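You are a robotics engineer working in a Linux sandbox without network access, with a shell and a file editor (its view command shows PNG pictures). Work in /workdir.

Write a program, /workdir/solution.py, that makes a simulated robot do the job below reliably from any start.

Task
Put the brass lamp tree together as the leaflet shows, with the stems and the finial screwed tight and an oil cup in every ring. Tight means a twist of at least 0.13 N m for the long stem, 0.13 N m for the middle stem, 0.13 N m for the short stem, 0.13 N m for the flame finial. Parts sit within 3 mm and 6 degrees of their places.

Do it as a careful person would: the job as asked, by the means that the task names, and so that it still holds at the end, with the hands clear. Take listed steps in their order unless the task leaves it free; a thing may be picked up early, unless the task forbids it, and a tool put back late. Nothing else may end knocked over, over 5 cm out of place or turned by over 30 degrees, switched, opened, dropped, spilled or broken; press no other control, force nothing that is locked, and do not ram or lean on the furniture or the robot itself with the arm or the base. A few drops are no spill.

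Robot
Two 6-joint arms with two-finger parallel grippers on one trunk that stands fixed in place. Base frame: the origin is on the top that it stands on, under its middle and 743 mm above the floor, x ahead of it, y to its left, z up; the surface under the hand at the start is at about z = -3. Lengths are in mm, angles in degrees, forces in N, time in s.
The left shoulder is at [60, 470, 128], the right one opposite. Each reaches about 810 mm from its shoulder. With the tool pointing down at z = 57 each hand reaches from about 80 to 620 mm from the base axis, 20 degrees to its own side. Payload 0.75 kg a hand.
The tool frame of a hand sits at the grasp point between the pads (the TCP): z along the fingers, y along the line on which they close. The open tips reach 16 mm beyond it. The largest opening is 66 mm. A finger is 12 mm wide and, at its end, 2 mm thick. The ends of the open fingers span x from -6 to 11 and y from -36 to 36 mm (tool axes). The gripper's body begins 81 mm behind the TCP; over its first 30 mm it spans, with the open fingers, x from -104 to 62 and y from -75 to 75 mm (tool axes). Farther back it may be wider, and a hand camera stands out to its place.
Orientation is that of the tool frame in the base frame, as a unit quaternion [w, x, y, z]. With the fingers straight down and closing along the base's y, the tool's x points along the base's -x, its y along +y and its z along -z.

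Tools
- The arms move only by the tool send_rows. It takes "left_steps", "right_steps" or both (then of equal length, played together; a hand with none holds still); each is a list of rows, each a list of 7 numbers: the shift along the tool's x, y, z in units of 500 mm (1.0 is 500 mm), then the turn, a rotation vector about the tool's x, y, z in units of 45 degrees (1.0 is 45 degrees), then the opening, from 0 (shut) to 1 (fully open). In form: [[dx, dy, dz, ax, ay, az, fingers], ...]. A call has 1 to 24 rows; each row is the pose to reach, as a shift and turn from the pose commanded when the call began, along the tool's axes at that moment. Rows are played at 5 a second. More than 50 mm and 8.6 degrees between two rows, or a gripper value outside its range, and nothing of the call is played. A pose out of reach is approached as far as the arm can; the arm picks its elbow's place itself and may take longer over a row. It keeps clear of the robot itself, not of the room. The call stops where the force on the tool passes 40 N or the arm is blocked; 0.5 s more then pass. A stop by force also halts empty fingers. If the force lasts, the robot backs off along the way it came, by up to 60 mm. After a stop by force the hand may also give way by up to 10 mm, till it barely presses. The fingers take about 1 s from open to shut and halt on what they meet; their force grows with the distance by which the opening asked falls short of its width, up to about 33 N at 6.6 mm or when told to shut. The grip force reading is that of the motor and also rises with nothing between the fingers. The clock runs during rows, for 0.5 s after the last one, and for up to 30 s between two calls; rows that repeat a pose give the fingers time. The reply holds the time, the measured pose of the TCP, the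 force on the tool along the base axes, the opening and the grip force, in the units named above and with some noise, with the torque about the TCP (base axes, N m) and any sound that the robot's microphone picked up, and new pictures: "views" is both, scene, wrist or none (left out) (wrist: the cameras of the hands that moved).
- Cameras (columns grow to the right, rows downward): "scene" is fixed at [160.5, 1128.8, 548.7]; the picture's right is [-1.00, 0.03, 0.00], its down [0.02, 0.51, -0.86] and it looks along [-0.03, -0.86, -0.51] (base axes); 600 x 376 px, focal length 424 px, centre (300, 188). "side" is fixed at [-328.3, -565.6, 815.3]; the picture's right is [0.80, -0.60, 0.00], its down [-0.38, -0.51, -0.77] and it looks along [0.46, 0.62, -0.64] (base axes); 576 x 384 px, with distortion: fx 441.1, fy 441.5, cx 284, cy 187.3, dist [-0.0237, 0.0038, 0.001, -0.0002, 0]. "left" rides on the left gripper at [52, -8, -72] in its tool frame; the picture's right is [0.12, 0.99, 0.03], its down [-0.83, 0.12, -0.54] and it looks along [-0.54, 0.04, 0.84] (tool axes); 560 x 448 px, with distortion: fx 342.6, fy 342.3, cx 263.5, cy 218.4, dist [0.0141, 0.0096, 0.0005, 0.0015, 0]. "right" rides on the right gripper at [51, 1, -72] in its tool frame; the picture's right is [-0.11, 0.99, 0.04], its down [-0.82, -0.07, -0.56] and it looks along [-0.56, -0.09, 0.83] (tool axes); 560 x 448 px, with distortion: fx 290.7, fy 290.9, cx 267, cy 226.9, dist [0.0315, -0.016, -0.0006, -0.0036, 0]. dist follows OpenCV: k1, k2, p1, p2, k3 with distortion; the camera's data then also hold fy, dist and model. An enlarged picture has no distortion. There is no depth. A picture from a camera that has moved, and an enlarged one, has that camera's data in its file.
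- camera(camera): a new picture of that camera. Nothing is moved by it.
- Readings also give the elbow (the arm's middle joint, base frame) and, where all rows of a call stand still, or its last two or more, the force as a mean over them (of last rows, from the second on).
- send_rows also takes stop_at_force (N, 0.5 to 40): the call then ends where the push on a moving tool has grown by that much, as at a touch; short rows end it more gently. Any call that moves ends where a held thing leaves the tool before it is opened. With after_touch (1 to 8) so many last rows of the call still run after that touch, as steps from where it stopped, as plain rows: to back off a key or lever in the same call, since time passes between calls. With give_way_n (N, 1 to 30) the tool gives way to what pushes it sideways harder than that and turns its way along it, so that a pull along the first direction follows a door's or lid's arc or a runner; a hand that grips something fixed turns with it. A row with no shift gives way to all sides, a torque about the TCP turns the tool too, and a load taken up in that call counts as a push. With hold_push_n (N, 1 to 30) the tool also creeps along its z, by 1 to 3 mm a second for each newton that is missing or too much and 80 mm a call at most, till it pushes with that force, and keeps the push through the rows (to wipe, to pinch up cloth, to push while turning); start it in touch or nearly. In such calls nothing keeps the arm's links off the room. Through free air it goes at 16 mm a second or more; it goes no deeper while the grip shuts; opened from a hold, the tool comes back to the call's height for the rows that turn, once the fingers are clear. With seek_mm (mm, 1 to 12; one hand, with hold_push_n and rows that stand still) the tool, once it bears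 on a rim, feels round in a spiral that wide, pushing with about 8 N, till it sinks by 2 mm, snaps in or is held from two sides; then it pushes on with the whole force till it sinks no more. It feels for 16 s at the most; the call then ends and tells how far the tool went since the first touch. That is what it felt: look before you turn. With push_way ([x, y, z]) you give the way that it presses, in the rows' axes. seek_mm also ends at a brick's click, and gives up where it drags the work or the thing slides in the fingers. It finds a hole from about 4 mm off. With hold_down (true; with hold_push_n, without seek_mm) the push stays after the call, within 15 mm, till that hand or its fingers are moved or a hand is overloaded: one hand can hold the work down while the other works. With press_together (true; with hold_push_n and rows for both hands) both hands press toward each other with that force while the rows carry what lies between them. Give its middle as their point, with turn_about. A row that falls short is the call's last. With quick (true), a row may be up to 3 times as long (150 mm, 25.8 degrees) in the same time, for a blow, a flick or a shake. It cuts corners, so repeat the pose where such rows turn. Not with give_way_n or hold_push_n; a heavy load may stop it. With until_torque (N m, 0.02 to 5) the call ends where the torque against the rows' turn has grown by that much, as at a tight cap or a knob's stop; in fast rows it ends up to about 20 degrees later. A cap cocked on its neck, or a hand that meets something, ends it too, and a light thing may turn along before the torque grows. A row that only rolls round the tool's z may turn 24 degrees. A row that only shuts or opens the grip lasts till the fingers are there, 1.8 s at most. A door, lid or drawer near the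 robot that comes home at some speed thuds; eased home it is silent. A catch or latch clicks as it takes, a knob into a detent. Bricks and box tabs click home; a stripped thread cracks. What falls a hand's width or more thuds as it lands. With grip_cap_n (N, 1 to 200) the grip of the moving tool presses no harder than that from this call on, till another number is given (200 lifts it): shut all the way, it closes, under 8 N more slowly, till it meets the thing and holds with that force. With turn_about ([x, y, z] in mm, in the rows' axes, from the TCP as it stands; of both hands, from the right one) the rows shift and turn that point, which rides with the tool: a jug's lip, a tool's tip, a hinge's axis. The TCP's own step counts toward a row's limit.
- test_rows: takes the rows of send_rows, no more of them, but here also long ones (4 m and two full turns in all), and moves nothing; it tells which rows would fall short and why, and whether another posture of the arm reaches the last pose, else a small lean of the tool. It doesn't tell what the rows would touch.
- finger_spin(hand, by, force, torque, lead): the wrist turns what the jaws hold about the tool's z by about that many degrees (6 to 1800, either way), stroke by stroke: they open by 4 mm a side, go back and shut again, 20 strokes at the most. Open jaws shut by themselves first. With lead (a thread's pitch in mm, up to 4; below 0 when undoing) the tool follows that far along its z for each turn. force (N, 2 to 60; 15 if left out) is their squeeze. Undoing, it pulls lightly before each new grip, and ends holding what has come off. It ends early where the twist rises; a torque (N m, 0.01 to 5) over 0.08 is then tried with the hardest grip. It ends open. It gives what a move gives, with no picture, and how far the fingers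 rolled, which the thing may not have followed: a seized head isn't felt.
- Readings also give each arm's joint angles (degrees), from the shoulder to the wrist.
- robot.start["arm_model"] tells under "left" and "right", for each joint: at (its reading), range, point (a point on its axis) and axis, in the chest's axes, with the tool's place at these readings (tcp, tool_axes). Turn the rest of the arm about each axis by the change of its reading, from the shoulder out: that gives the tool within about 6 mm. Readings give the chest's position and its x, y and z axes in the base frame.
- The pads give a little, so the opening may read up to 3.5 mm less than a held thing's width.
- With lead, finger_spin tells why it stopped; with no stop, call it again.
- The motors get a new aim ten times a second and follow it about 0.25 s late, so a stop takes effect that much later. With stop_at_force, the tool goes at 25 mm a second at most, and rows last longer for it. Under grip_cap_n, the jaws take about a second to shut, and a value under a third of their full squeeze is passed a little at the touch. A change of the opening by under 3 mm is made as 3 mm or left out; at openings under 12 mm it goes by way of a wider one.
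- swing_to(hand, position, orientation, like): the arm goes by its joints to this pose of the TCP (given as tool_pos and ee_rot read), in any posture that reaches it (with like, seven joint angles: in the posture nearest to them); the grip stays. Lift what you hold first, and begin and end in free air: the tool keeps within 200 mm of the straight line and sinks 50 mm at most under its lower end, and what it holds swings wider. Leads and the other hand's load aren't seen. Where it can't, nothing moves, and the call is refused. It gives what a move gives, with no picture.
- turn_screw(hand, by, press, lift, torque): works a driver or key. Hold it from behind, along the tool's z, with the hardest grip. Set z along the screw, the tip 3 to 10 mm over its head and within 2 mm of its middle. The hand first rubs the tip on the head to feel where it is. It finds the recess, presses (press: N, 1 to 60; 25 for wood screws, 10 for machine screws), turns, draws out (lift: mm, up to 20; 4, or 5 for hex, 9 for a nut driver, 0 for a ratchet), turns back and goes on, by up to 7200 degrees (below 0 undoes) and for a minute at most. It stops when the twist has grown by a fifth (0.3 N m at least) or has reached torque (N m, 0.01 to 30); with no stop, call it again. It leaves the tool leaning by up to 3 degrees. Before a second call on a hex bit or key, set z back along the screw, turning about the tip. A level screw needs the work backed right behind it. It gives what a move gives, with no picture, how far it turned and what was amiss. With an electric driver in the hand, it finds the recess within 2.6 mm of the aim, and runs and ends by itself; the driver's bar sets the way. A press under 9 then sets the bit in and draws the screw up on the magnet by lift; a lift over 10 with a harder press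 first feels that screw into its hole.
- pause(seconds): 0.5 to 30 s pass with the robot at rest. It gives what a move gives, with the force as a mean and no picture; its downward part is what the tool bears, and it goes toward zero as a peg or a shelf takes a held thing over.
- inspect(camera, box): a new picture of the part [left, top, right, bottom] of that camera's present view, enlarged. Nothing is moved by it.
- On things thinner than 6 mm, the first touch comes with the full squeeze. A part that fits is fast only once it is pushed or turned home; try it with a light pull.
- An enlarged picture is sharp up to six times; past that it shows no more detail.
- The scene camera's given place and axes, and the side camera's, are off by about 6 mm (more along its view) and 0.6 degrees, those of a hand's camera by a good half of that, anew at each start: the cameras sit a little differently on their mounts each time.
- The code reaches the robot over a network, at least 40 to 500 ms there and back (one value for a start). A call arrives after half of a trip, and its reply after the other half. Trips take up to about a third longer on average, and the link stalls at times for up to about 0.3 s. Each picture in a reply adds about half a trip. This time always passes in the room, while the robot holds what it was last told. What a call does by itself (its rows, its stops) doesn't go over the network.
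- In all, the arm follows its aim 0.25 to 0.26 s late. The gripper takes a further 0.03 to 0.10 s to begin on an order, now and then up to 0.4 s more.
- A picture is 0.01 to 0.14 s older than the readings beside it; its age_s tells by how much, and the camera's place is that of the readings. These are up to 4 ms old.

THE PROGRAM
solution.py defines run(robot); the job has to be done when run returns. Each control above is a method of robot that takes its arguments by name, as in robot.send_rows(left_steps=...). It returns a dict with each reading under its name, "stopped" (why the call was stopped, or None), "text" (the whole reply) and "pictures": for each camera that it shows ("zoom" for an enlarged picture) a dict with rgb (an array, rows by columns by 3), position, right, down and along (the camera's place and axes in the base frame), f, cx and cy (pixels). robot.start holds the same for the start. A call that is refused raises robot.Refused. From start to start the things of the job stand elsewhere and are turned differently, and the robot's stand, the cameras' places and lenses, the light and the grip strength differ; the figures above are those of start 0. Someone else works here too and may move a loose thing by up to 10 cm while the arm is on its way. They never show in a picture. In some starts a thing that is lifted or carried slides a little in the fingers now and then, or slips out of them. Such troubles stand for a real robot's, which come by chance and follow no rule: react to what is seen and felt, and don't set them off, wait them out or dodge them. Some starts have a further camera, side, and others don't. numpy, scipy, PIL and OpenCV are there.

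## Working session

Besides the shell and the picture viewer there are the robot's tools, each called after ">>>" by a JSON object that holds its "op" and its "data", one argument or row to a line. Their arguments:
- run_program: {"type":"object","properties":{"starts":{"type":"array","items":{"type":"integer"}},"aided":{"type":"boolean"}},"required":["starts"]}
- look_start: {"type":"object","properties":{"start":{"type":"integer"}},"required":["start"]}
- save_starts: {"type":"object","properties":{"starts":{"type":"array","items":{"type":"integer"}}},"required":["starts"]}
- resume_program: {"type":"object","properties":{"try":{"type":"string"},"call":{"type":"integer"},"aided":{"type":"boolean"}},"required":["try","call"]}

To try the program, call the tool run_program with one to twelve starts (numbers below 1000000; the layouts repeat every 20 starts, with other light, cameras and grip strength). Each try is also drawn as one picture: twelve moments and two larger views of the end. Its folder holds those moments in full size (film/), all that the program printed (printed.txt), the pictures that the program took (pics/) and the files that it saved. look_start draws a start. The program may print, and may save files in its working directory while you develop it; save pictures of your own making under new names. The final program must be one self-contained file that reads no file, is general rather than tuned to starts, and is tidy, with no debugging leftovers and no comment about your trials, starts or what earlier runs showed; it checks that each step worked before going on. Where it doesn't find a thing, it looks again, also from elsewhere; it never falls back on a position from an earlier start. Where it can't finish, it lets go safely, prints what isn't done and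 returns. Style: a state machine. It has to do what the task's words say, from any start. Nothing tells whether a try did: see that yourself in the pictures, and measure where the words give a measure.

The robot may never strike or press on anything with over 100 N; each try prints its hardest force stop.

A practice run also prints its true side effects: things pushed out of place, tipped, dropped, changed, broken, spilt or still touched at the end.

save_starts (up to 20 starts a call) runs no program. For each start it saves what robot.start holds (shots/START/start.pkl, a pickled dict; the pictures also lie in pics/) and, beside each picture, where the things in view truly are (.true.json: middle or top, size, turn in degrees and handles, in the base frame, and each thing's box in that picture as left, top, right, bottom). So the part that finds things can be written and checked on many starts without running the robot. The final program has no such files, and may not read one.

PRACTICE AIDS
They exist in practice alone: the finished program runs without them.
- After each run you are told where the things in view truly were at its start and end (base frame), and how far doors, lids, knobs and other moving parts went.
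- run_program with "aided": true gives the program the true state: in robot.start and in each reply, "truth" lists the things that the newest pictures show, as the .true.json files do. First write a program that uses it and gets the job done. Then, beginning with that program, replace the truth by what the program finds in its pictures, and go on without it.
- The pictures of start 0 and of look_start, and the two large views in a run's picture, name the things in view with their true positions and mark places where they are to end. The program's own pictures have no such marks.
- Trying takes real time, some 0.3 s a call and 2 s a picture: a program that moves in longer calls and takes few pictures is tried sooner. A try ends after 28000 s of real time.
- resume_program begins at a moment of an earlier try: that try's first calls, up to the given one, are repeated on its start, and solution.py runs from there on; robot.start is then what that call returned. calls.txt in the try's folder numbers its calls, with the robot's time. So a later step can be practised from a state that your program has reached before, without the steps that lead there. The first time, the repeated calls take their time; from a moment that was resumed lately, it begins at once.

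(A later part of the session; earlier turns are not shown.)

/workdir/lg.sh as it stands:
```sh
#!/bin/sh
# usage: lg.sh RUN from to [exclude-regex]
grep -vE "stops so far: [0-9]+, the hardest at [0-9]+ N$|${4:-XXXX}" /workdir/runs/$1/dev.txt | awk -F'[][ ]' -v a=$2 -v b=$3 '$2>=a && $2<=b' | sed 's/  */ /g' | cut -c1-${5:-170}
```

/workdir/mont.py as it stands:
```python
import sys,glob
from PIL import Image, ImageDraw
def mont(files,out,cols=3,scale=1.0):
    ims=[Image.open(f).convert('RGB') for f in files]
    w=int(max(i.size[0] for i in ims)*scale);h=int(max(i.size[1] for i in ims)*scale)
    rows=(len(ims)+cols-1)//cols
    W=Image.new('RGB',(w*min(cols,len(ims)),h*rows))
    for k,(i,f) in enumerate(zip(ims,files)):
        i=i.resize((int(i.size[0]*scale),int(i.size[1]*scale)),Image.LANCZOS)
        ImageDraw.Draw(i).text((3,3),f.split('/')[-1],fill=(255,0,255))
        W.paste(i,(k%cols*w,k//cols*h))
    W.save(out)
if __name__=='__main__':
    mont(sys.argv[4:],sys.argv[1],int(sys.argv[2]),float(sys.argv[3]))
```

```bash
cd /workdir && cat src/h_hand.py
```

```text
# --------------------------------------------------------------------------------------
# What a hand does with the parts; each skill raises Trouble where it does not work out
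# --------------------------------------------------------------------------------------

SEEN = 0.5      # least quality of a match close to where the part is expected
HOVER = 42      # how high over its seat a part is brought
# Where to try a hole, in mm from where it was seen, along the tool's axes.
TRIES = [(0, 0), (0, 0), (2, 0), (-2, 0), (0, 2), (0, -2), (0, 0)]
# N m beyond the wrist's friction. The middle stem gets the most, so that it stays put under the parts above.
TORQUES = {LONG_STEM: 0.25, MIDDLE_STEM: 0.33, SHORT_STEM: 0.23, FINIAL: 0.23}


class Hand:
    def __init__(self, world, arm):
        self.world, self.arm = world, arm
        self.idle_twists = [0.14] * 3   # what the wrist reads while a part turns freely

    # Getting about and looking

    def travel(self, tool):
        self.arm.follow(Planner(self.world, self.arm).route(self.arm.reach(tool)))

    def park(self):
        rest = pose([230, 1.1 * self.arm.shoulder[1], 290], DOWN)
        if norm((self.arm.here() - rest)[:3, 3]) > 30:
            self.travel(rest)

    def measure(self, thing):
        """The frame of a loose part, from a close look."""
        world, arm = self.world, self.arm
        load = Load(thing.part, world.frame_of(thing))
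        view, match = world.match(arm, *load, 14, self.covers(load))
        if match.quality < GOOD:
            world.things.remove(thing)
            raise Trouble(f"the {thing.part.name} is not where it was")
        if thing.perch is not None:
            return world.fused(arm, view, thing.part, thing.perch, match, [10] * 6)
        world.add(arm, view.q, thing, match)
        world.adjust()
        return world.fused(arm, view, thing.part, world.frame_of(thing), match, (10, 10, .7, .2, .2, 20))

    def by_its_hole(self, part, frame, covers=()):
        """The frame of a wide part, made good by a close look at its middle."""
        if part.radius > 25 and part is not FOOT:
            view, match = self.world.match(self.arm, part, frame, 5, covers, circle(15, part.seat))
            if match.quality > SEEN:
                return self.world.fused(self.arm, view, part, frame, match, (3, 3, .2, .2, .2, .2))
        return frame

    def covers(self, load):
        """The parts that may hide this one."""
        held = [Load(arm.load.part, arm.here() @ arm.load.frame) for arm in self.world.arms if arm.load]
        return held + [other for other in self.world.known() if other.frame[2, 3] > load.frame[2, 3] + 1]

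    def see_on_lamp(self, load, distance, spread=(50, 50, 1, .2, .2, 10)):
        """The frame of a part of the lamp as it shows now, or None."""
        view, match = self.world.match(self.arm, *load, distance, self.covers(load))
        return self.world.fused(self.arm, view, *load, match, spread) if match.quality > SEEN else None

    def locate(self, carrier):
        """Correct the lamp's place by the part that is to carry the next one.

        A loose cross may hang to one side, so how much higher it shows is given back, not applied."""
        world, held = self.world, self.arm.load and self.arm.load.part
        vague = held in SCREWED and carrier.part is not CROWN     # too little of it shows to tell its height
        frame = self.see_on_lamp(carrier, 8, (15, 15, 0.3 if vague else 3, .2, .2, 10))
        if frame is None:
            raise world.lamp_is_gone()
        if held and held not in CUPS:
            frame = self.by_its_hole(carrier.part, frame, self.covers(carrier))
        shift = (frame - carrier.frame)[:3, 3]
        hang = shift[2] if carrier.part.rings else 0.0
        world.shift_lamp(shift - hang * UP)
        if carrier.part.rings:
            world.turn_tier(carrier.part, heading(frame[:3, 0]) - heading(carrier.frame[:3, 0]))
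        return hang

    def look_under_dish(self):
        """The dish hides the foot from the hand that holds it, so the other hand sees if the foot is there."""
        world, foot = self.world, self.world.top()
        helper = Hand(world, next(arm for arm in world.arms if arm is not self.arm))
        side = heading(helper.arm.shoulder[:2] - world.site)
        tool = Planner(world, helper.arm).viewpoint(apply(foot.frame, FOOT.middle), 280, side, 45).frame
        if tool is not None:
            helper.travel(tool)
            frame = helper.see_on_lamp(foot, 110)
            helper.park()
            if frame is not None and norm((frame - foot.frame)[:2, 3]) > 14:
                raise world.lamp_is_gone()

    def find_lamp(self):
        """Correct the lamp's place and the turn of its crosses from a view of the whole."""
        world, view = self.world, self.arm.picture()
        for load, distance in ((world.top(), 12), (world.lamp[0], 110)):
            frame = self.see_on_lamp(load, distance)
            if frame is not None:
                world.shift_lamp((frame - load.frame)[:3, 3] * [1, 1, 0])
                break
        for cross in world.on_lamp(*TIERS):
            world.turn_tier(cross.part, world.rough_heading(view, self.arm.camera(view), cross.part))

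    def see_cups(self, cross):
        """Turn a cross exactly as its cups show it; tells for each cup whether it shows in its ring."""
        cups = self.world.on_lamp(TIERS[cross])
        frames = [self.see_on_lamp(cup, 8, (50, 50, 2, .2, .2, 10)) for cup in cups]
        places = [[cup.frame[:2, 3], frame[:2, 3]] for cup, frame in zip(cups, frames) if frame is not None]
        if len(places) > 1:
            before, seen = ((places - np.mean(places, axis=0)) @ [1, 1j]).T
            self.world.turn_tier(cross, np.angle(seen @ before.conj(), deg=True))
        return [frame is not None for frame in frames]

    def check_load(self):
        """See how the part lies in the fingers, where it may slide at any time."""
        world, arm, part = self.world, self.arm, self.arm.load.part
        frame = arm.here() @ arm.load.frame
        view, match = world.match(arm, part, frame, 7)
        for pivot in (0, -12, 12, -24, 24, -36, 36):
            if match.quality < GOOD:
                guess = arm.here() @ pose(PAD, ry(pivot)) @ pose(-PAD) @ arm.load.frame
                other = fit(view, part, world.to_camera(arm.camera(view), guess), FAR, [5] * 6)
                match = max(match, other, key=lambda each: each.quality)
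        if match.quality < SEEN:
            raise Trouble(f"the {part.name} has slipped")
        frame = self.by_its_hole(part, world.fused(arm, view, part, frame, match, [5] * 6))
        arm.load = Load(part, inverse(arm.tool(view.q)) @ frame)

    # Taking and putting down

    def holding(self, frame, rise=0.0):
        """The tool pose that holds the part so far above this frame."""
        return shifted(frame @ inverse(self.arm.load.frame), rise * UP)

    def height_over(self, frame):
        return (self.arm.here() @ self.arm.load.frame - frame)[2, 3]

    def clasp(self, move):
        """Shut the fingers on the thing; gives its frame."""
        world, arm, part = self.world, self.arm, move.thing.part
        width, arm.opening = move.grip.width * world.scale, OPEN
        self.travel(world.frame_of(move.thing) @ move.grasp @ BACK_OFF)
        frame = self.measure(move.thing)
        tool = frame @ move.grasp
        near = tool @ pose([0, 0, -16])
        arm.opening = min(width + (8 if part is CROWN else 16), OPEN)
        arm.line(near, 8)
        arm.settle(near, PAD, 1.2, 3)
        arm.line(tool, 5)
        arm.settle(tool, PAD, 1.2 if move.grip.lean else 0.6)
        arm.grip(0)
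        world.things.remove(move.thing)
        if not -6 < arm.width - width < 3:
            raise Trouble(f"the fingers missed the {part.name}")
        return frame

    def pick(self, move):
        arm, frame = self.arm, self.clasp(move)
        arm.load = Load(move.thing.part, inverse(arm.here()) @ frame)
        arm.line(self.holding(frame, 45), 12)
        self.check_load()

    def withdraw(self):
        """Let go and back off."""
        arm, tool = self.arm, self.arm.here()
        arm.grip(arm.width + (8 if arm.load and arm.load.part is CROWN else 16))
        arm.load = None
        arm.line(tool @ BACK_OFF, 12)
        arm.grip(OPEN)

    def set_down(self, frame):
        """Where the part cannot be made out in the fingers, it is put down as it was last seen."""
        arm = self.arm
        self.travel(self.holding(frame, 40))
        with contextlib.suppress(Trouble):
            self.check_load()
        arm.line(self.holding(frame, 7))
        arm.line(self.holding(frame, -2), 3, pressing=True)
        thing = thing_at(arm.load.part, arm.here() @ arm.load.frame)
        self.world.things.append(thing)
        self.withdraw()
        self.measure(thing)

    def get_free(self):
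        """Put down or let go of whatever the hand still holds."""
        world, arm = self.world, self.arm
        if arm.load:
            arm.grip(0)
        if arm.load and arm.width > 4:
            if norm(arm.here()[:2, 3] - world.site) < 120 or arm.here()[2, 3] < 60:
                arm.line(shifted(arm.here(), 45 * UP), 8)
            self.set_down(Errand(world, thing_at(arm.load.part, arm.here() @ arm.load.frame)).resting_place(arm))
        elif arm.opening < OPEN:
            self.withdraw()

    def drag(self, move):
        """The foot is too heavy to lift: slide it by its stud."""
        arm, frame = self.arm, self.clasp(move)
        in_hand = inverse(arm.here()) @ frame
        way = (move.target - frame)[:3, 3] * [1, 1, 0]
        arm.line(shifted(arm.here(), way + 10 * unit(way) + 5 * UP), 4, pressing=True)
        arm.line(arm.here(), 4)
        self.world.things.append(thing_at(FOOT, arm.here() @ in_hand))
        self.withdraw()

    def swing_tier(self, move):
        """Turn a loose cross by one of its cups."""
        arm, frame = self.arm, self.clasp(move)
        goal = move.target @ inverse(move.thing.perch) @ arm.here()
        arm.line(goal, 3)
        arm.settle(goal, PAD, 0.6, 3)
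        self.withdraw()

    # Putting parts on the lamp

    def line_up(self, target, rise, miss):
        """Look at the part and at the lamp, and hold the one just over its seat on the other."""
        world, arm, part = self.world, self.arm, self.arm.load.part
        if part is DISH:
            self.travel(self.holding(target, rise + 18))
            self.check_load()
        else:
            self.travel(Planner(world, arm).past_load(self.holding(target, HOVER), apply(target, circle(18))))
            self.check_load()
            hang = self.locate(world.carrier(part))
            target = min(world.seats(part), key=lambda seat: norm((seat - target) * [20, 20, 20, 1]))
            target = shifted(target, hang * (part in CUPS) * UP)
            arm.line(self.holding(target, HOVER - 5))
        over = self.holding(target, rise) @ pose([*miss, 0])
        if part in SCREWED and slant(over) < 176:
            raise Trouble(f"the {part.name} sits askew in the fingers")
        arm.line(over, 8)
        arm.settle(over, arm.load.frame[:3, 3])
        return target

    def sink(self, target, depth):
        """Lower a part that slips into its place; tells whether it gets there."""
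        arm = self.arm
        arm.press(arm.load.frame[:3, 3], self.height_over(target) - depth + 11)
        if self.height_over(target) > depth - 4.5:
            return False
        if depth > 11:
            arm.line(self.holding(target, -3), 5, pressing=True)
        return self.height_over(target) < 6

    def put_on(self, target):
        """Set the part over its stud or into its ring, feeling for the hole if it does not go in at once."""
        arm, part = self.arm, self.arm.load.part
        depth, fit_in = self.world.depth(part), self.catch_thread if part in SCREWED else self.sink
        for miss in TRIES:
            target = self.line_up(target, depth + 4, miss)
            seated = fit_in(target, depth)
            if part is DISH:
                self.look_under_dish()
            if seated:
                self.world.lamp.append(Load(part, target.copy()))
                return
            arm.line(shifted(arm.here(), (depth + 16 - self.height_over(target)) * UP), 8)
        raise Trouble(f"the {part.name} does not go into its place")

    # Screwing

    def sweep(self):
        """How far the wrist may roll either way before the camera's bracket nears the forearm."""
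        return 135 if self.arm.q[4] > 100 else 160

    def catch_thread(self, target, depth):
        """Press the part on and give it its first turn; tells whether it then holds against a light pull."""
        arm = self.arm
        arm.press(arm.load.frame[:3, 3], self.height_over(target) - depth + 8)
        arm.roll(self.sweep() - arm.q[5], 14)
        low = arm.here()
        arm.line(shifted(low, 8 * UP), 3, pressing=True)
        high = arm.here()
        arm.line(low, 3, pressing=True)
        return (high - low)[2, 3] < 4.5 or (high - arm.here())[2, 3] < 1.5    # the pads may slide up the part

    def regrip(self, angle):
        """Open, roll the wrist to this angle and take the top part anew; gives its height over its seat."""
        world, arm = self.world, self.arm
        part, seat = world.top()
        arm.load = None
        arm.grip(max(SCREWED[part].width, 25) + 14)
        arm.roll(angle - arm.q[5], 22)
        frame = self.see_on_lamp(world.top(), 9, (8, 8, 8, .2, .2, 10))
        if frame is None:
            raise Trouble(f"the {part.name} is not on its stud")
        turn = arm.here()[:3, :3]
        middle = apply(frame, SCREWED[part].height * world.scale * UP)
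        tool = pose(middle, turn_onto(turn[:, 2], -UP) @ turn) @ pose(-ON_AXIS)
        arm.aim = arm.q
        arm.line(tool, 4)
        arm.settle(tool, ON_AXIS, 0.8, 2)
        arm.grip(0)
        return frame[2, 3] - seat[2, 3]

    def twist(self):
        """One stroke, step by step; gives the torques felt if the top part comes to resist enough."""
        arm, part = self.arm, self.world.top().part
        turned, felt, strain = 0, [], 0.0
        while turned < 2 * self.sweep() - 8:
            step = 8 if felt and felt[-1] < 0.05 else 3
            arm.roll(step, step)
            if arm.width < 12:
                raise Trouble(f"the fingers slipped off the {part.name}")
            turned += step
            felt.append(arm.twist - np.median(self.idle_twists))
            strain = max(0.0, strain + felt[-1] - 0.13)     # it builds up where the pads or the foot slide round
            if felt[-1] > TORQUES[part] or strain > 0.45:
                return felt
            if felt[-1] < 0.07:
                self.idle_twists.append(arm.twist)
        return []

    def run_down(self, quick_strokes):
        """Turn the top part down its thread until it bears on its seat."""
        for stroke in range(14):
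            if self.regrip(-self.sweep()) > 2.9 and stroke < quick_strokes:
                self.arm.roll(2 * self.sweep(), 14)
            elif self.twist():
                return
        raise Trouble(f"the {self.world.top().part.name} does not run down")

    def tighten(self):
        """The parts below settle under the first twists, so repeat them until the top part stays put."""
        part, firm = self.world.top().part, 0
        for _ in range(12):
            self.regrip(-self.sweep())
            felt = self.twist()
            firm = firm + 1 if felt and np.median(felt) > 0.145 else 0
            if firm > (part is LONG_STEM):
                return
        raise Trouble(f"the {part.name} does not get tight")

    def loosen(self):
        self.regrip(60)
        self.arm.roll(-120, 14)
        self.withdraw()
```

```bash
cd /workdir && cat src/g_plan.py; cat runs/036_start157/printed.txt | cut -c1-200 | head -20; ./lg.sh 036_start157 85 440 "identify|move " 190 | head -120
```

```text
# --------------------------------------------------------------------------------------
# Choosing poses and ways for one arm
# --------------------------------------------------------------------------------------

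DOWN = np.diag([-1.0, 1.0, -1.0])
BACK_OFF = pose([0, 0, -50])
NO_LOAD = np.zeros((0, 4))
SIDE_LEANS = np.array([0, -16, 16, -28, 28])    # of the tool, about the axis of a part that lies on its side

STOP_COST, TOO_COSTLY = 20, 200

Choice = collections.namedtuple("Choice", "cost frame")
NO_CHOICE = Choice(np.inf, None)
# The grasp is the tool's pose in the part's frame; a final move ends on the lamp.
Move = collections.namedtuple("Move", "cost arm thing grip grasp target final", defaults=[None] * 6)
NO_MOVE = Move(TOO_COSTLY)


def cheapest(choices):
    return min(choices, key=lambda choice: choice.cost, default=NO_CHOICE)


def landing(target, grasp):
    """A part that is to lie on its side is rolled so that the tool comes from above."""
    return target @ pose(rotation=rz(-heading(grasp[:3, 2]))) if 15 < slant(target) < 165 else target


class Planner:
    def __init__(self, world, arm, obstacles=None):
        self.world, self.arm = world, arm
        self.obstacles = world.obstacles(arm) if obstacles is None else obstacles
        self.load_balls = world.load_balls(arm.load)

    def gap(self, q):
        return clearance(self.arm.balls(q, self.arm.opening, self.load_balls), self.obstacles)

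    def route(self, goal):
        """Joint angles to pass through on a clear way from where the arm is to the goal."""
        arm = self.arm
        nodes = [arm.q, goal]
        for q in (arm.q, goal):
            nodes += [arm.solve(shifted(arm.tool(q), rise * UP)) for rise in (45, 110)]
        for waist, radius, height in itertools.product((arm.q[0], goal[0], (arm.q[0] + goal[0]) / 2),
                                                       (190, 300, 410), (130, 220, 320)):
            via = arm.solve(pose(arm.shoulder * [1, 1, 0] + direction(waist) * radius + height * UP, rz(waist) @ DOWN))
            if via is not None:
                nodes += [np.append(via[:5], q[5]) for q in (arm.q, goal)]
        nodes = np.array([node for node in nodes if node is not None])
        gaps = np.array([self.gap(node) for node in nodes])
        reach = np.array([8, 7, 6, 3.5, 3.5, 2])
        costs = norm((nodes[:, None] - nodes) * reach, axis=2) + 40
        wanted = np.append(np.minimum(gaps[:2] - 2, 20), np.full(len(nodes) - 2, 20))
        costs += 100 * np.add.outer(*[np.maximum(wanted - gaps, 0)] * 2)
        checked = set()
        while True:
            before = dijkstra(costs, indices=1, return_predecessors=True)[1]
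            way = [0]
            while way[-1] != 1:
                way.append(before[way[-1]])
            fresh = set(zip(way, way[1:])) - checked
            if not fresh:
                return nodes[way[1:]]
            for a, b in fresh:
                length = norm((nodes[a] - nodes[b]) * reach)
                short = max(min(20, wanted[a] + 0.2 * length * share, wanted[b] + 0.2 * length * (1 - share))
                            - self.gap(nodes[a] + share * (nodes[b] - nodes[a]))
                            for share in np.linspace(0, 1, 3 + int(length / 30))[1:-1])
                costs[a, b] = costs[b, a] = costs[a, b] + 150 * max(short, 0)
            checked |= fresh

    def strain(self, q):
        """How awkward a posture is: near the end of a joint's range, a long way off, or trouble before."""
        ends = np.maximum([60 - q[2], 30 - q[4], q[4] - 118, abs(q[5]) - 160], 0) @ [0.5, 0.7, 0.7, 0.7]
        troubles = sum(np.abs(q - shunned).max() < 12 for shunned in self.arm.shunned)
        return ends + 0.02 * np.abs(q - self.arm.q).sum() + 15 * troubles

    def viewpoint(self, point, distance, side, steepness):
        """A tool pose from which the camera sees the point beyond the fingertips, from about this side."""
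        eye = self.arm.eye()
        sight = eye[:3, :3] @ unit([0, -0.32, 1])
        wanted, choices = rz(side) @ ry(90 - steepness) @ UP, []
        for yaw, lean in itertools.product(range(0, 360, 30), range(-40, 51, 15)):
            turn = rz(yaw) @ ry(lean) @ turn_onto(DOWN @ sight, -UP) @ DOWN
            tool = pose(point - turn @ (sight * distance + eye[:3, 3]), turn)
            q = self.arm.solve(tool)
            gap = 0 if q is None else self.gap(q)
            if gap > 15:
                choices.append(Choice(angle_between(-turn @ sight, wanted) + self.strain(q) - gap / 2, tool))
        return cheapest(choices)

    def past_load(self, tool, points):
        """The pose beside this one from which the camera sees most of the points past the part in the hand."""
        arm, view, back = self.arm, copy.copy(self.arm.lens), inverse(self.arm.eye())
        view.hidden = view.paint(placed(back, fingers(arm.width) + self.world.pieces_of([arm.load])), 3)
        choices = [Choice(0, tool)]
        for distance, side in itertools.product((0, 15, 30, 45), range(0, 360, 45)):
            beside = shifted(tool, distance * direction(heading(tool[:3, 1]) + side))
            q = arm.solve(beside)
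            if q is not None and self.gap(q) > 8:
                seen = view.shows(view.project(apply(back @ inverse(beside), points)), 12)
                choices.append(Choice(distance / 150 - seen.mean(), beside))
        return cheapest(choices).frame

    def station(self, tool, opening):
        """The cost of gripping or letting go in this pose, with room to back off and to lift."""
        postures = []
        for each in (shifted(tool, 45 * UP), tool @ BACK_OFF, tool):
            postures.append(self.arm.solve(each))
            if postures[-1] is None:
                return np.inf
        gap = min(clearance(self.arm.balls(q, opening, NO_LOAD)[2:], self.obstacles) for q in postures)
        outwards = tool[:3, 3] - [*self.world.site, tool[2, 3]]
        over_ring = 30 < norm(outwards) < 110 and tool[2, 3] > 100     # from outside, the camera sees the cross
        return (max(self.strain(q) for q in postures) + 0.3 * max(0, 8 - gap) ** 2
                + 0.1 * over_ring * angle_between(outwards, tool[:3, 0]))

    def grasps(self, thing, grip):
        """Tool poses that take the thing, in groups that leave it lying alike in the hand."""
        frame = self.world.frame_of(thing)
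        middle = apply(frame, grip.height * self.world.scale * UP)
        groups = [(thing.tilt, range(45, 405, 90 if thing.part.rings else 20))]
        if thing.tilt % 180:
            groups = [(-thing.tilt, SIDE_LEANS), (thing.tilt, 180 + SIDE_LEANS)]
        leans = sorted(range(-grip.lean, grip.lean + 1, 5 if thing.tilt else 10), key=abs)
        for lean, (tilt, spins) in itertools.product(leans, groups):
            tools = []
            for spin in spins:
                turn = frame[:3, :3] @ rz(spin) @ ry(tilt + lean) @ DOWN
                lowest = self.world.table + 1.5 + np.abs(turn[2]) @ [5, grip.width / 2 + 8, 4.8]
                tool = pose([*middle[:2], max(middle[2], lowest)], turn) @ pose(-grip.pad)
                tools.append(Choice(60 * abs(turn[2, 1]), tool))
            yield tools

    def move(self, thing, grip, targets, limit=TOO_COSTLY):
        """The cheapest way to take the thing to one of the targets, which are choices of its frame."""
        best, back = NO_MOVE._replace(cost=limit), inverse(self.world.frame_of(thing))
        tipping = abs(slant(back) - slant(targets[0].frame))
        for tools in self.grasps(thing, grip):
            grasp = back @ tools[0].frame
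            lean = 180 - min(slant(tools[0].frame), slant(landing(targets[0].frame, grasp) @ grasp))
            extra = 0.3 * abs(lean - tipping / 2)
            if lean > 65 or extra + targets[0].cost + 8 > best.cost:
                continue
            take = cheapest(Choice(extra + cost + self.station(tool, grip.width + 16), back @ tool)
                            for cost, tool in tools)
            for target in targets:
                if take.cost + target.cost + 4 < best.cost:
                    frame = landing(target.frame, take.frame)
                    cost = take.cost + target.cost + self.station(frame @ take.frame, grip.width + 16)
                    best = cheapest([best, Move(cost, self.arm, thing, grip, take.frame, frame)])
        return best


def free_spots(world, thing, arms, count):
    """Places on the bare table with room round them that these arms reach, the best first."""
    bare = cv2.dilate(world.heights, np.ones((3, 3))) == 0
    spots, inland = GROUND[bare], CELL * cv2.distanceTransform(world.table_top(), cv2.DIST_L2, 3)[bare]
    taken = world.obstacles(None, thing)
    taken = np.vstack([taken[(taken[:, 4] > world.table) & (taken[:, 3] < 100)], world.future_lamp()])
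    room = (norm(spots[:, None] - taken[:, :2], axis=2) - taken[:, 2]).min(axis=1)
    costs = norm(spots - thing.place[:2], axis=1) / 20 - np.minimum(room, thing.part.radius + 60)
    costs -= np.minimum(inland, 200) / 10
    for arm in arms:
        costs += 0.4 * np.maximum(np.abs(norm(spots - arm.shoulder[:2], axis=1) - 400) - 110, 0)
    costs[room < 30] = np.inf
    for _ in range(count):
        if costs.min() < np.inf:
            yield spots[costs.argmin()]
            costs[norm(spots - spots[costs.argmin()], axis=1) < 45] = np.inf


def in_the_way(world, foot, site):
    """The things that the foot would push if it slid to the site."""
    track = np.array([(*xy, FOOT.radius * world.scale, -50, 50) for xy in np.linspace(foot.place[:2], site, 5)])
    return [thing for thing in world.things if thing is not foot and norm(thing.place[:2] - site) < 250
            and clearance(world.load_balls(Load(thing.part, world.frame_of(thing))), track[1:]) < 12]


def best_site(world, foot):
    """The place near the foot where an arm can screw on the finial with the least to be cleared away."""
    arm = world.nearest_arm(foot.place)
    top = world.table + world.scale * sum(part.seat for part in KIT if part not in CUPS) + 25
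    inwards, sites = heading(arm.shoulder[:2] - foot.place[:2]), []
    for turn in range(-40, 41, 10):
        for distance in range(0, 200, 10):
            site = foot.place[:2] + distance * direction(inwards + turn)[:2]
            if arm.solve(pose([*site, top], DOWN)) is not None:
                site = site + min(distance, 10) * direction(inwards + turn)[:2]
                sites.append((distance + 40 * len(in_the_way(world, foot, site)), *site))
                break
    return np.array(min(sites)[1:])


class Errand:
    """Finds how to get a thing to a target: at once, or by way of stops on the table."""

    def __init__(self, world, thing):
        self.world, self.thing = world, thing
        self.obstacles = world.obstacles(None, thing)
        self.planners = [Planner(world, arm, self.obstacles) for arm in world.arms]
        self.nearest, self.builder = world.nearest_arm(thing.place), world.nearest_arm(world.site)

    def move(self, thing, targets, grip=None):
        best = NO_MOVE
        for planner in sorted(self.planners, key=lambda each: norm(each.arm.shoulder[:2] - thing.place[:2])):
            if targets:
                best = cheapest([best, planner.move(thing, grip or GRIPS[thing.part], targets, best.cost)])
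        return best

    def stops(self, stand_ins, onward):
        """Frames to put the thing down in, each with the cost of going on from there."""
        world, choices = self.world, []
        beside = self.obstacles[self.obstacles[:, 4] > world.table]
        for stand_in in stand_ins:
            frame = world.frame_of(stand_in)
            if clearance(world.load_balls(Load(stand_in.part, frame)), beside) > 8:
                cost = STOP_COST + onward(stand_in)
                step = 360 if stand_in.tilt % 180 else 90 if stand_in.part.rings else 20
                choices += [Choice(cost, each) for each in spun(frame, step)]
        return sorted(choices, key=lambda choice: choice.cost)

    def uprights(self):
        part = self.thing.part
        return [Thing(part, 0, [*spot, yaw])
                for spot in free_spots(self.world, self.thing, [self.nearest, self.builder], 12)
                for yaw in range(0, 90, 15 if part.rings else 90)]

    def turned_round(self, tilt):
        return [Thing(self.thing.part, tilt, [*spot, heading(self.nearest.shoulder[:2] - spot) + yaw])
                for spot in free_spots(self.world, self.thing, [self.nearest], 4) for yaw in (-50, 0, 50)]

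    def towards(self, seats):
        """The first move on the way to one of these places on the lamp."""
        thing, grip = self.thing, SCREWED.get(self.thing.part)
        targets = [Choice(0, seat) for seat in seats]
        if thing.tilt > 120:    # a cup that is laid on its side tips towards its foot
            sides = self.stops(self.turned_round(95), lambda it: 0)
            away = self.stops(self.turned_round(180), lambda it: self.move(it, sides).cost)
            return cheapest([self.move(thing, sides), self.move(thing, away)])
        best = NO_MOVE if grip and thing.tilt else self.move(thing, targets, grip)._replace(final=True)
        if best.cost > STOP_COST + 20:
            stands = self.stops(self.uprights(), lambda it: self.move(it, targets, grip).cost)
            best = cheapest([best, self.move(thing, stands)])
            if stands and best.cost > stands[0].cost + STOP_COST + 20:
                tilt = thing_at(thing.part, self.world.frame_of(thing)).tilt
                lies = self.turned_round(tilt if tilt < 100 else thing.part.tilts[0])
                lies = self.stops(lies, lambda it: self.move(it, stands).cost)
                best = cheapest([best, self.move(thing, lies)])
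                if grip and best.cost > 5 * STOP_COST:      # its belly is out of reach: take it by its base
                    best = cheapest([best, self.move(thing, lies, Grip(5, 2 * thing.part.points[0, 0], 40))])
        return best

    def cost_later(self, thing):
        """What it will cost to shift the thing when the lamp has grown and its turn has come."""
        world = self.world
        obstacles, here = np.vstack([self.obstacles, world.future_lamp(thing.part)]), Choice(0, world.frame_of(thing))
        return min(Planner(world, arm, obstacles).move(thing, GRIPS[thing.part], [here]).cost for arm in world.arms)

    def aside(self):
        """A move that gets the thing out of the lamp's way."""
        stands = self.stops(self.uprights(), self.cost_later)
        lies = self.stops(self.turned_round(self.thing.tilt), lambda it: STOP_COST + self.cost_later(it))
        return cheapest([self.move(self.thing, stands), self.move(self.thing, lies)])

    def before_it_is_shut_in(self):
        """That move, if the growing lamp would make the thing hard to take where it is."""
        later = self.cost_later(self.thing)
        move = self.aside() if later > STOP_COST + 25 else NO_MOVE
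        return move if move.cost < later else NO_MOVE

    def resting_place(self, arm):
        """A frame on the table in which this arm can put down what it holds."""
        part, grasp = self.thing.part, inverse(arm.load.frame)
        planner, choices = self.planners[self.world.arms.index(arm)], []
        for spot, tilt, yaw in itertools.product(free_spots(self.world, self.thing, [arm], 6), part.tilts,
                                                 range(0, 360, 20)):
            frame = landing(self.world.frame_of(Thing(part, tilt, [*spot, yaw])), grasp)
            cost = planner.station(frame @ grasp, arm.width + 16) - slant(frame @ grasp) + 0.3 * tilt
            choices.append(Choice(cost, frame))
        return cheapest(choices).frame


[104 t128] STATE search
[104 t128] STATE choose_site
[108 t139] match left foot 1.00 at [224.5 112.5 -6.8] off [ 0.3 -0.2 -1. -0.2 -0.1 0. ]
[110 t143] match left foot 0.99 at [224.7 112.3 -7.2] off [ 0.4 -0. -0.5 -0. 0.1 0. ]
[112 t148] match left foot 0.99 at [224.8 112.2 -7.3] off [ 0.3 -0.2 -0.6 -0. -0.1 0. ]
[112 t148] CHECKPOINT site
[112 t148] SITE [224.7 112.1] table -7.45 scale 87.99 [-1.3 -0.3 0.4 -1.2 2. 3.1] [-0. 0.5 -0.6 -5.8 0.2 1.5]
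[112 t148] PICK left large cup 0 [118.1 74.4 81.8] cost 28.56 leans 0 0 to [300. 280. -7.5] 
[114 t153] match left large cup 0.09 at [118.1 74.4 -7.5] off [-1.9 6. 0.3 0.4 -3. 0. ]
[114 t153] PRINT Trouble: the large cup is not where it was
[114 t153] STATE recover
[114 t153] STATE inspect
[118 t161] match left foot 0.98 at [224.7 112.1 -7.5] off [-0.2 -0. -0.6 -0.3 -0.1 0. ]
[118 t161] HEADINGS 0 cups 
[118 t161] STATE search
[124 t165] hunt long stem 0.93 near [ 70.8 145.7 4.5] at [ 62. 137. 8.7] slant 93
[136 t184] hunt collar 0.61 near [543.2 52.4 4.6] at [480.2 46.3 39.2] slant 20
[137 t184] hunt long stem 0.72 near [543.2 52.4 4.6] at [507.4 49.3 8.8] slant 145
[139 t184] hunt collar 0.82 near [298.5 109.8 4.6] at [266. 105.6 31.1] slant 3
[145 t197] PICK left large cup 0 [117. 74.3 -9.7] cost 32.73 leans 0 0 to [420. 480. -7.5] 
[147 t202] match left large cup 0.05 at [117. 74.3 -7.5] off [12. 5.6 -4.9 0.1 -0.3 0. ]
[147 t202] PRINT Trouble: the large cup is not where it was
[147 t202] STATE recover
[147 t202] STATE inspect
[150 t205] match left foot 0.99 at [224.6 112.1 -7.5] off [ 0.1 -0.1 -0. -0.3 -0.1 0. ]
[150 t205] HEADINGS 0 cups 
[150 t205] STATE search
[169 t232] match left foot 0.98 at [224.7 112. -7.5] off [-0.4 -0.5 -0.2 -0.1 0. 0. ]
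[169 t232] PICK left drip dish 0 [165.3 -57.8 24.3] cost 10.49 leans 0 0 to [224.7 112. 23.6] FINAL
[171 t235] match left drip dish 0.04 at [165.3 -57.8 -7.5] off [ 0.7 -10.5 10.1 0.3 -0.2 0. ]
[171 t235] PRINT Trouble: the drip dish is not where it was
[171 t235] STATE recover
[171 t235] STATE inspect
[174 t240] match left foot 0.98 at [224.4 111.6 -7.6] off [-0.2 0.2 0. -0.4 -0.2 0. ]
[174 t240] HEADINGS 0 cups 
[174 t240] STATE search
[181 t248] match left foot 0.98 at [224.2 111.7 -7.6] off [ 0.2 0.3 -0. -0. -0. 0. ]
[181 t248] PICK left drip dish 0 [124. -54.9 47.2] cost 4.11 leans 0 0 to [224.2 111.7 23.5] FINAL
[183 t250] match left drip dish 0.98 at [124. -54.9 -7.5] off [ 0.1 -0.2 -0.2 -0.3 0.2 0. ]
[188 t259] match left drip dish 0.89 at [123.2 -54. 35.9] off [ 0. -0. -0.2 -0.3 -0.3 -0. ]
[189 t259] match left drip dish 0.80 at [123.2 -54. 35.7] off [-0. -0.2 -0.2 -2.1 -1.2 -0. ]
[189 t259] in hand [ 3.7 0.1 10.6] axis [ -0.6 0. -57.3] w 19.50
[191 t262] match left drip dish 0.91 at [225.7 111.6 79.8] off [ 0.7 -0.2 0.1 0.4 0.1 -0. ]
[192 t262] match left drip dish 0.74 at [226.4 111.4 79.8] off [ 0.2 -0.1 -0.1 -1.9 -2.5 -0. ]
[192 t262] in hand [ 3.6 0.1 10.7] axis [ -0.6 0.3 -57.3] w 19.50
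[195 t269] PRESS drip dish rise 39.5 [ 0.1 0.3 39. ] -> [ 0. -0.3 26.3] F [-1.7, 1.7, 2.4]
[199 t280] match right foot 0.55 at [224.4 112. -7.6] off [37.7 -3.8 4. 1. 0.7 -0. ]
[201 t289] PRINT Trouble: the lamp is not where it was
[201 t289] STATE recover
[205 t297] match left drip dish 0.94 at [438.1 418.6 33.3] off [ 0.4 -0. 1. 0.5 -0.1 0. ]
[206 t297] match left drip dish 0.75 at [438.5 418.6 34.2] off [-0.3 0.1 -0.7 1.2 -1.9 -0. ]
[206 t297] in hand [ 3.4 0.1 10.2] axis [ -1.3 0.8 -57.3] w 19.50
[212 t306] match left drip dish 0.96 at [441.6 420.2 -7.7] off [-0.4 2.3 1.3 0.4 -0.3 0. ]
[212 t306] STATE search
[217 t315] STATE choose_site
[220 t324] match left foot 0.99 at [224.1 111.3 -7.4] off [-0.2 0.3 -0.4 -0.2 -0.1 0. ]
[222 t329] match left foot 0.99 at [224.1 111.4 -7.4] off [ 0.1 0.3 -0.2 -0. 0.1 0. ]
[224 t333] match left foot 0.98 at [224.1 111.5 -7.4] off [-0.1 0.3 -0.2 -0. -0.1 0. ]
[224 t333] CHECKPOINT site
[224 t333] SITE [224.1 111.5] table -7.42 scale 87.99 [-1.3 -0.3 0.4 -1.2 2. 3.1] [-0.1 0.5 -0.6 -5.8 0.2 1.5]
[226 t338] match left foot 0.96 at [224.1 111.5 -7.4] off [ 0.3 0.1 -0.2 -0. -0. 0. ]
[226 t338] PICK left drip dish 0 [440.9 422.4 139.7] cost 4.98 leans 0 0 to [224.1 111.5 23.6] FINAL
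[228 t344] match left drip dish 0.99 at [440.9 422.4 -7.4] off [ 0.4 -0. 1. -0.2 0.1 0. ]
[239 t361] match left drip dish 0.98 at [439. 422.3 35.1] off [-0.2 0.9 0. -0. 0. 0. ]
[240 t361] match left drip dish 0.75 at [438.8 423.2 35.1] off [ 0.1 -0.5 0.1 -2.4 -1. 0. ]
[240 t361] in hand [ 2.4 0.1 10.7] axis [ -0.7 0.2 -57.3] w 20.00
[242 t366] match left drip dish 0.96 at [225.2 113.9 81. ] off [-0.2 -0.2 0.1 -0.3 -0.1 -0. ]
[243 t366] match left drip dish 0.76 at [225. 113.7 81.1] off [-1. 0.6 1.1 1.3 1.2 0. ]
[243 t366] in hand [ 2.8 0. 10.5] axis [ -0.4 0.4 -57.3] w 20.00
[248 t376] PRESS drip dish rise 39.4 [ 0.1 -0.2 40.4] -> [ 0. 0.8 24. ] F [-1.7, 5.1, -0.7]
[252 t387] match right foot 0.71 at [224.3 111.7 -7.6] off [37.5 -4.4 2.8 1.1 0.3 -0. ]
[254 t396] PRINT Trouble: the lamp is not where it was
[254 t396] STATE recover
[258 t404] match left drip dish 0.90 at [438.6 418.8 33.5] off [-0. -0.1 0.8 0.4 0.1 -0. ]
[259 t404] match left drip dish 0.71 at [438.6 418.8 34.4] off [-0.3 -0.2 -0.2 -1.1 2.2 -0. ]
[259 t404] in hand [2.6 0.1 9.8] axis [ -0.5 0.2 -57.3] w 19.80
[265 t413] match left drip dish 0.86 at [440.4 420.6 -7.1] off [ 2.1 -4.8 1. -0.1 0. 0. ]
[265 t413] STATE search
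[279 t435] hunt large cup 0.78 near [ 519.1 -129.2 5. ] at [ 526.7 -153.8 3.1] slant 76
[285 t451] hunt foot 0.24 near [-136.6 -331.7 5. ] at [-143.3 -294. 6.4] slant 24
[286 t451] hunt small cup 0.78 near [-136.6 -331.7 5. ] at [-130.3 -309. 7.5] slant 124
[293 t464] hunt large cup 0.89 near [-141.5 213.1 4.9] at [-145.1 221.3 17.9] slant 133
[293 t464] STATE choose_site
[295 t470] match left foot 0.99 at [224.1 111.9 -7.1] off [ 0.3 0.1 -0.6 -0.2 -0.1 0. ]
[297 t474] match left foot 0.98 at [224.4 111.9 -7.1] off [-0.2 -0.1 -0.4 -0.1 0.1 0. ]
[299 t479] match left foot 0.97 at [224.3 111.9 -7.1] off [-0. 0. -0.4 0. -0.2 0. ]
[299 t479] CHECKPOINT site
[299 t479] SITE [224.4 111.9] table -7.10 scale 87.92 [-1.3 -0.3 0.5 -1.2 2.1 3.1] [-0.1 0.5 -0.6 -5.8 0.2 1.5]
[301 t482] match left foot 0.97 at [224.4 111.9 -7.1] off [ 0.2 0.3 -0.6 0.1 -0.1 0. ]
[301 t482] PICK left drip dish 0 [442.7 416.1 60.2] cost 3.34 leans 0 0 to [224.4 111.9 23.9] FINAL
[303 t486] match left drip dish 0.97 at [442.7 416.1 -7.1] off [ 0.2 -0.2 0.9 -0.3 0.1 0. ]
[310 t497] match left drip dish 0.96 at [441. 415.5 35.6] off [ 0.7 0.2 0.3 -0.3 -0. 0. ]
[311 t497] match left drip dish 0.79 at [441.7 415.7 35.8] off [ 0.1 -0.9 0.4 -2.8 -0.8 0. ]
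[311 t497] in hand [ 2.2 0.1 10.9] axis [ -0.3 0.2 -57.3] w 20.00
[313 t501] match left drip dish 0.87 at [225.2 111.7 81.4] off [-0. -0.3 0.1 0.3 -0.1 0. ]
[314 t501] match left drip dish 0.74 at [225.2 111.4 81.5] off [-0.4 -0.2 -0. -1.8 2.2 0. ]
[314 t501] in hand [ 2.1 0.1 10.9] axis [ -0.2 0.1 -57.3] w 20.00
[322 t515] PRESS drip dish rise 39.4 [ 0.2 0.4 40.2] -> [-0.3 1.1 24.5] F [-4.1, 7.4, -1.5]
[326 t526] match right foot 0.73 at [224.6 112.1 -7.6] off [37.2 -5.9 4.8 1.2 0.9 -0. ]
[328 t535] PRINT Trouble: the lamp is not where it was
[328 t535] STATE recover
[332 t542] match left drip dish 0.96 at [437.6 419.8 31.2] off [ 0.4 -0.4 1.4 0.2 0.1 -0. ]
[333 t542] match left drip dish 0.79 at [438. 419.4 32.6] off [ 0.1 -0.9 0.5 -2.8 -0.9 0. ]
[333 t542] in hand [2.1 0.2 9.8] axis [ -0.2 0.2 -57.3] w 20.00
[339 t552] match left drip dish 0.98 at [440.9 418.8 -7. ] off [ 3.9 -0.1 0.9 -0.3 0.1 0. ]
[339 t552] STATE search
[343 t559] STATE choose_site
[345 t565] match left foot 0.99 at [224.4 112. -6.8] off [-0.3 -0.2 -0.7 -0.2 -0.1 0. ]
[347 t570] match left foot 0.98 at [224.3 111.9 -6.8] off [ 0.4 -0.1 -0.3 -0. 0.1 0. ]
[349 t575] match left foot 0.98 at [224.4 111.9 -6.9] off [ 0.2 0. -0.5 -0. -0.1 0. ]
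[349 t575] CHECKPOINT site
[349 t575] SITE [224.5 111.9] table -6.87 scale 87.88 [-1.3 -0.4 0.6 -1.2 2.1 3.1] [-0.1 0.4 -0.6 -5.8 0.2 1.5]
[351 t578] match left foot 0.98 at [224.5 111.9 -6.9] off [ 0.1 -0.1 -0.8 0.1 -0.1 0. ]
[351 t578] PICK left drip dish 0 [444.7 419. 59.7] cost 3.35 leans 0 0 to [224.5 111.9 24.1] FINAL
[353 t581] match left drip dish 0.98 at [444.7 419. -6.9] off [ 0.2 -0.4 0.6 -0.3 0.3 0. ]
[358 t590] match left drip dish 0.96 at [444.4 418.7 36.8] off [-1.8 -0.1 0. -0.2 0.1 0. ]
[359 t590] match left drip dish 0.78 at [442.6 418.6 36.9] off [-0. -0.4 -0.1 -2.4 -0.7 0. ]
[359 t590] in hand [ 3.1 0.1 10.3] axis [ -0.3 0.6 -57.3] w 20.00
[361 t594] match left drip dish 0.83 at [224. 112. 81.9] off [ 0.1 -0.6 0.2 0.1 -0. -0. ]
[362 t594] match left drip dish 0.83 at [224.1 111.3 82.1] off [-0. 0.2 -0.7 -1.7 0.9 0. ]
```

```bash
cd /workdir && ls runs/036_start157 | head -20; ls runs/036_start157/pics | sed -n 1,400p | tr '\n' ' ' | cut -c1-1500; python3 mont.py /tmp/a.jpg 3 0.8 runs/036_start157/m0199.jpg runs/036_start157/m0252.jpg runs/036_start157/m0326.jpg runs/036_start157/m0114.jpg runs/036_start157/m0147.jpg runs/036_start157/m0171.jpg; tail -5 runs/036_start157/dev.txt | cut -c1-200
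```

```text
calls.txt
ck_0112.txt
ck_0224.txt
ck_0299.txt
ck_0349.txt
ck_0394.txt
dev.txt
film
film.png
i0007.jpg
i0008.jpg
i0009.jpg
i0010.jpg
i0011.jpg
i0012.jpg
i0013.jpg
i0014.jpg
i0017.jpg
i0018.jpg
i0019.jpg
000_left.json 000_left.png 000_right.json 000_right.png 000_scene.json 000_scene.png 000_side.json 000_side.png 008_left.json 008_left.png 009_zoom.json 009_zoom.png 010_zoom.json 010_zoom.png 011_zoom.json 011_zoom.png 012_zoom.json 012_zoom.png 013_zoom.json 013_zoom.png 014_zoom.json 014_zoom.png 015_zoom.json 015_zoom.png 016_zoom.json 016_zoom.png 019_left.json 019_left.png 020_zoom.json 020_zoom.png 021_zoom.json 021_zoom.png 022_zoom.json 022_zoom.png 023_zoom.json 023_zoom.png 026_left.json 026_left.png 027_zoom.json 027_zoom.png 028_zoom.json 028_zoom.png 030_left.json 030_left.png 031_zoom.json 031_zoom.png 032_zoom.json 032_zoom.png 035_left.json 035_left.png 036_zoom.json 036_zoom.png 037_zoom.json 037_zoom.png 039_zoom.json 039_zoom.png 042_left.json 042_left.png 043_zoom.json 043_zoom.png 044_zoom.json 044_zoom.png 046_left.json 046_left.png 047_zoom.json 047_zoom.png 048_zoom.json 048_zoom.png 049_zoom.json 049_zoom.png 052_left.json 052_left.png 053_zoom.json 053_zoom.png 054_zoom.json 054_zoom.png 057_left.json 057_left.png 058_zoom.json 058_zoom.png 062_right.json 062_right.png 063_zoom.json 063_zoom.png 064_zoom.json 064_zoom.png 065_zoom.json 065_zoom.png 066_zoom.json 066_zoom.png 068_zoom.json 068_zoom.png 069_zoom.json 069_zoom.png 070_zoom.json 070_zoom.png 073_right.json 073_right.png 074_zoom.json 074_zoom.png 075_zoom.json 075_zoom.png 076_zoom.json 076_zoom.png 077_zoom.json 077_zoom.png 078_zoom.json 078_zoom.png 082_right.json 082_right.png 083_z
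[428 t732]   move l 4 [442.  422.5  61.5] err [0.9 0.3 0.6] dq [-0.01 -0.27  0.28  0.16 -0.65 -0.11] F [0.8, 1.3, -5.6] w 36.00
[430 t733] match left drip dish 0.97 at [441.5 419.6  -6.7] off [ 3.8 -0.9  0.7 -0.1  0.1  0. ]
[431 t737]   move l 1 [230. 517. 290.] err [ 1.4 -0.4  0.7] dq [-0.49  0.35 -0.34  0.22  0.13 -0.47] F [6.0, -0.1, 5.1] w 65.90
[431 t737] PRINT Not done: 1 x foot not on, 1 x drip dish not on, 1 x collar not on, 1 x long stem not on, 1 x large cross not on, 4 x large cup not on, 1 x middle stem not on, 1 x small cross not on,
[431 t737] END real 880.48 cpu 73.43
```

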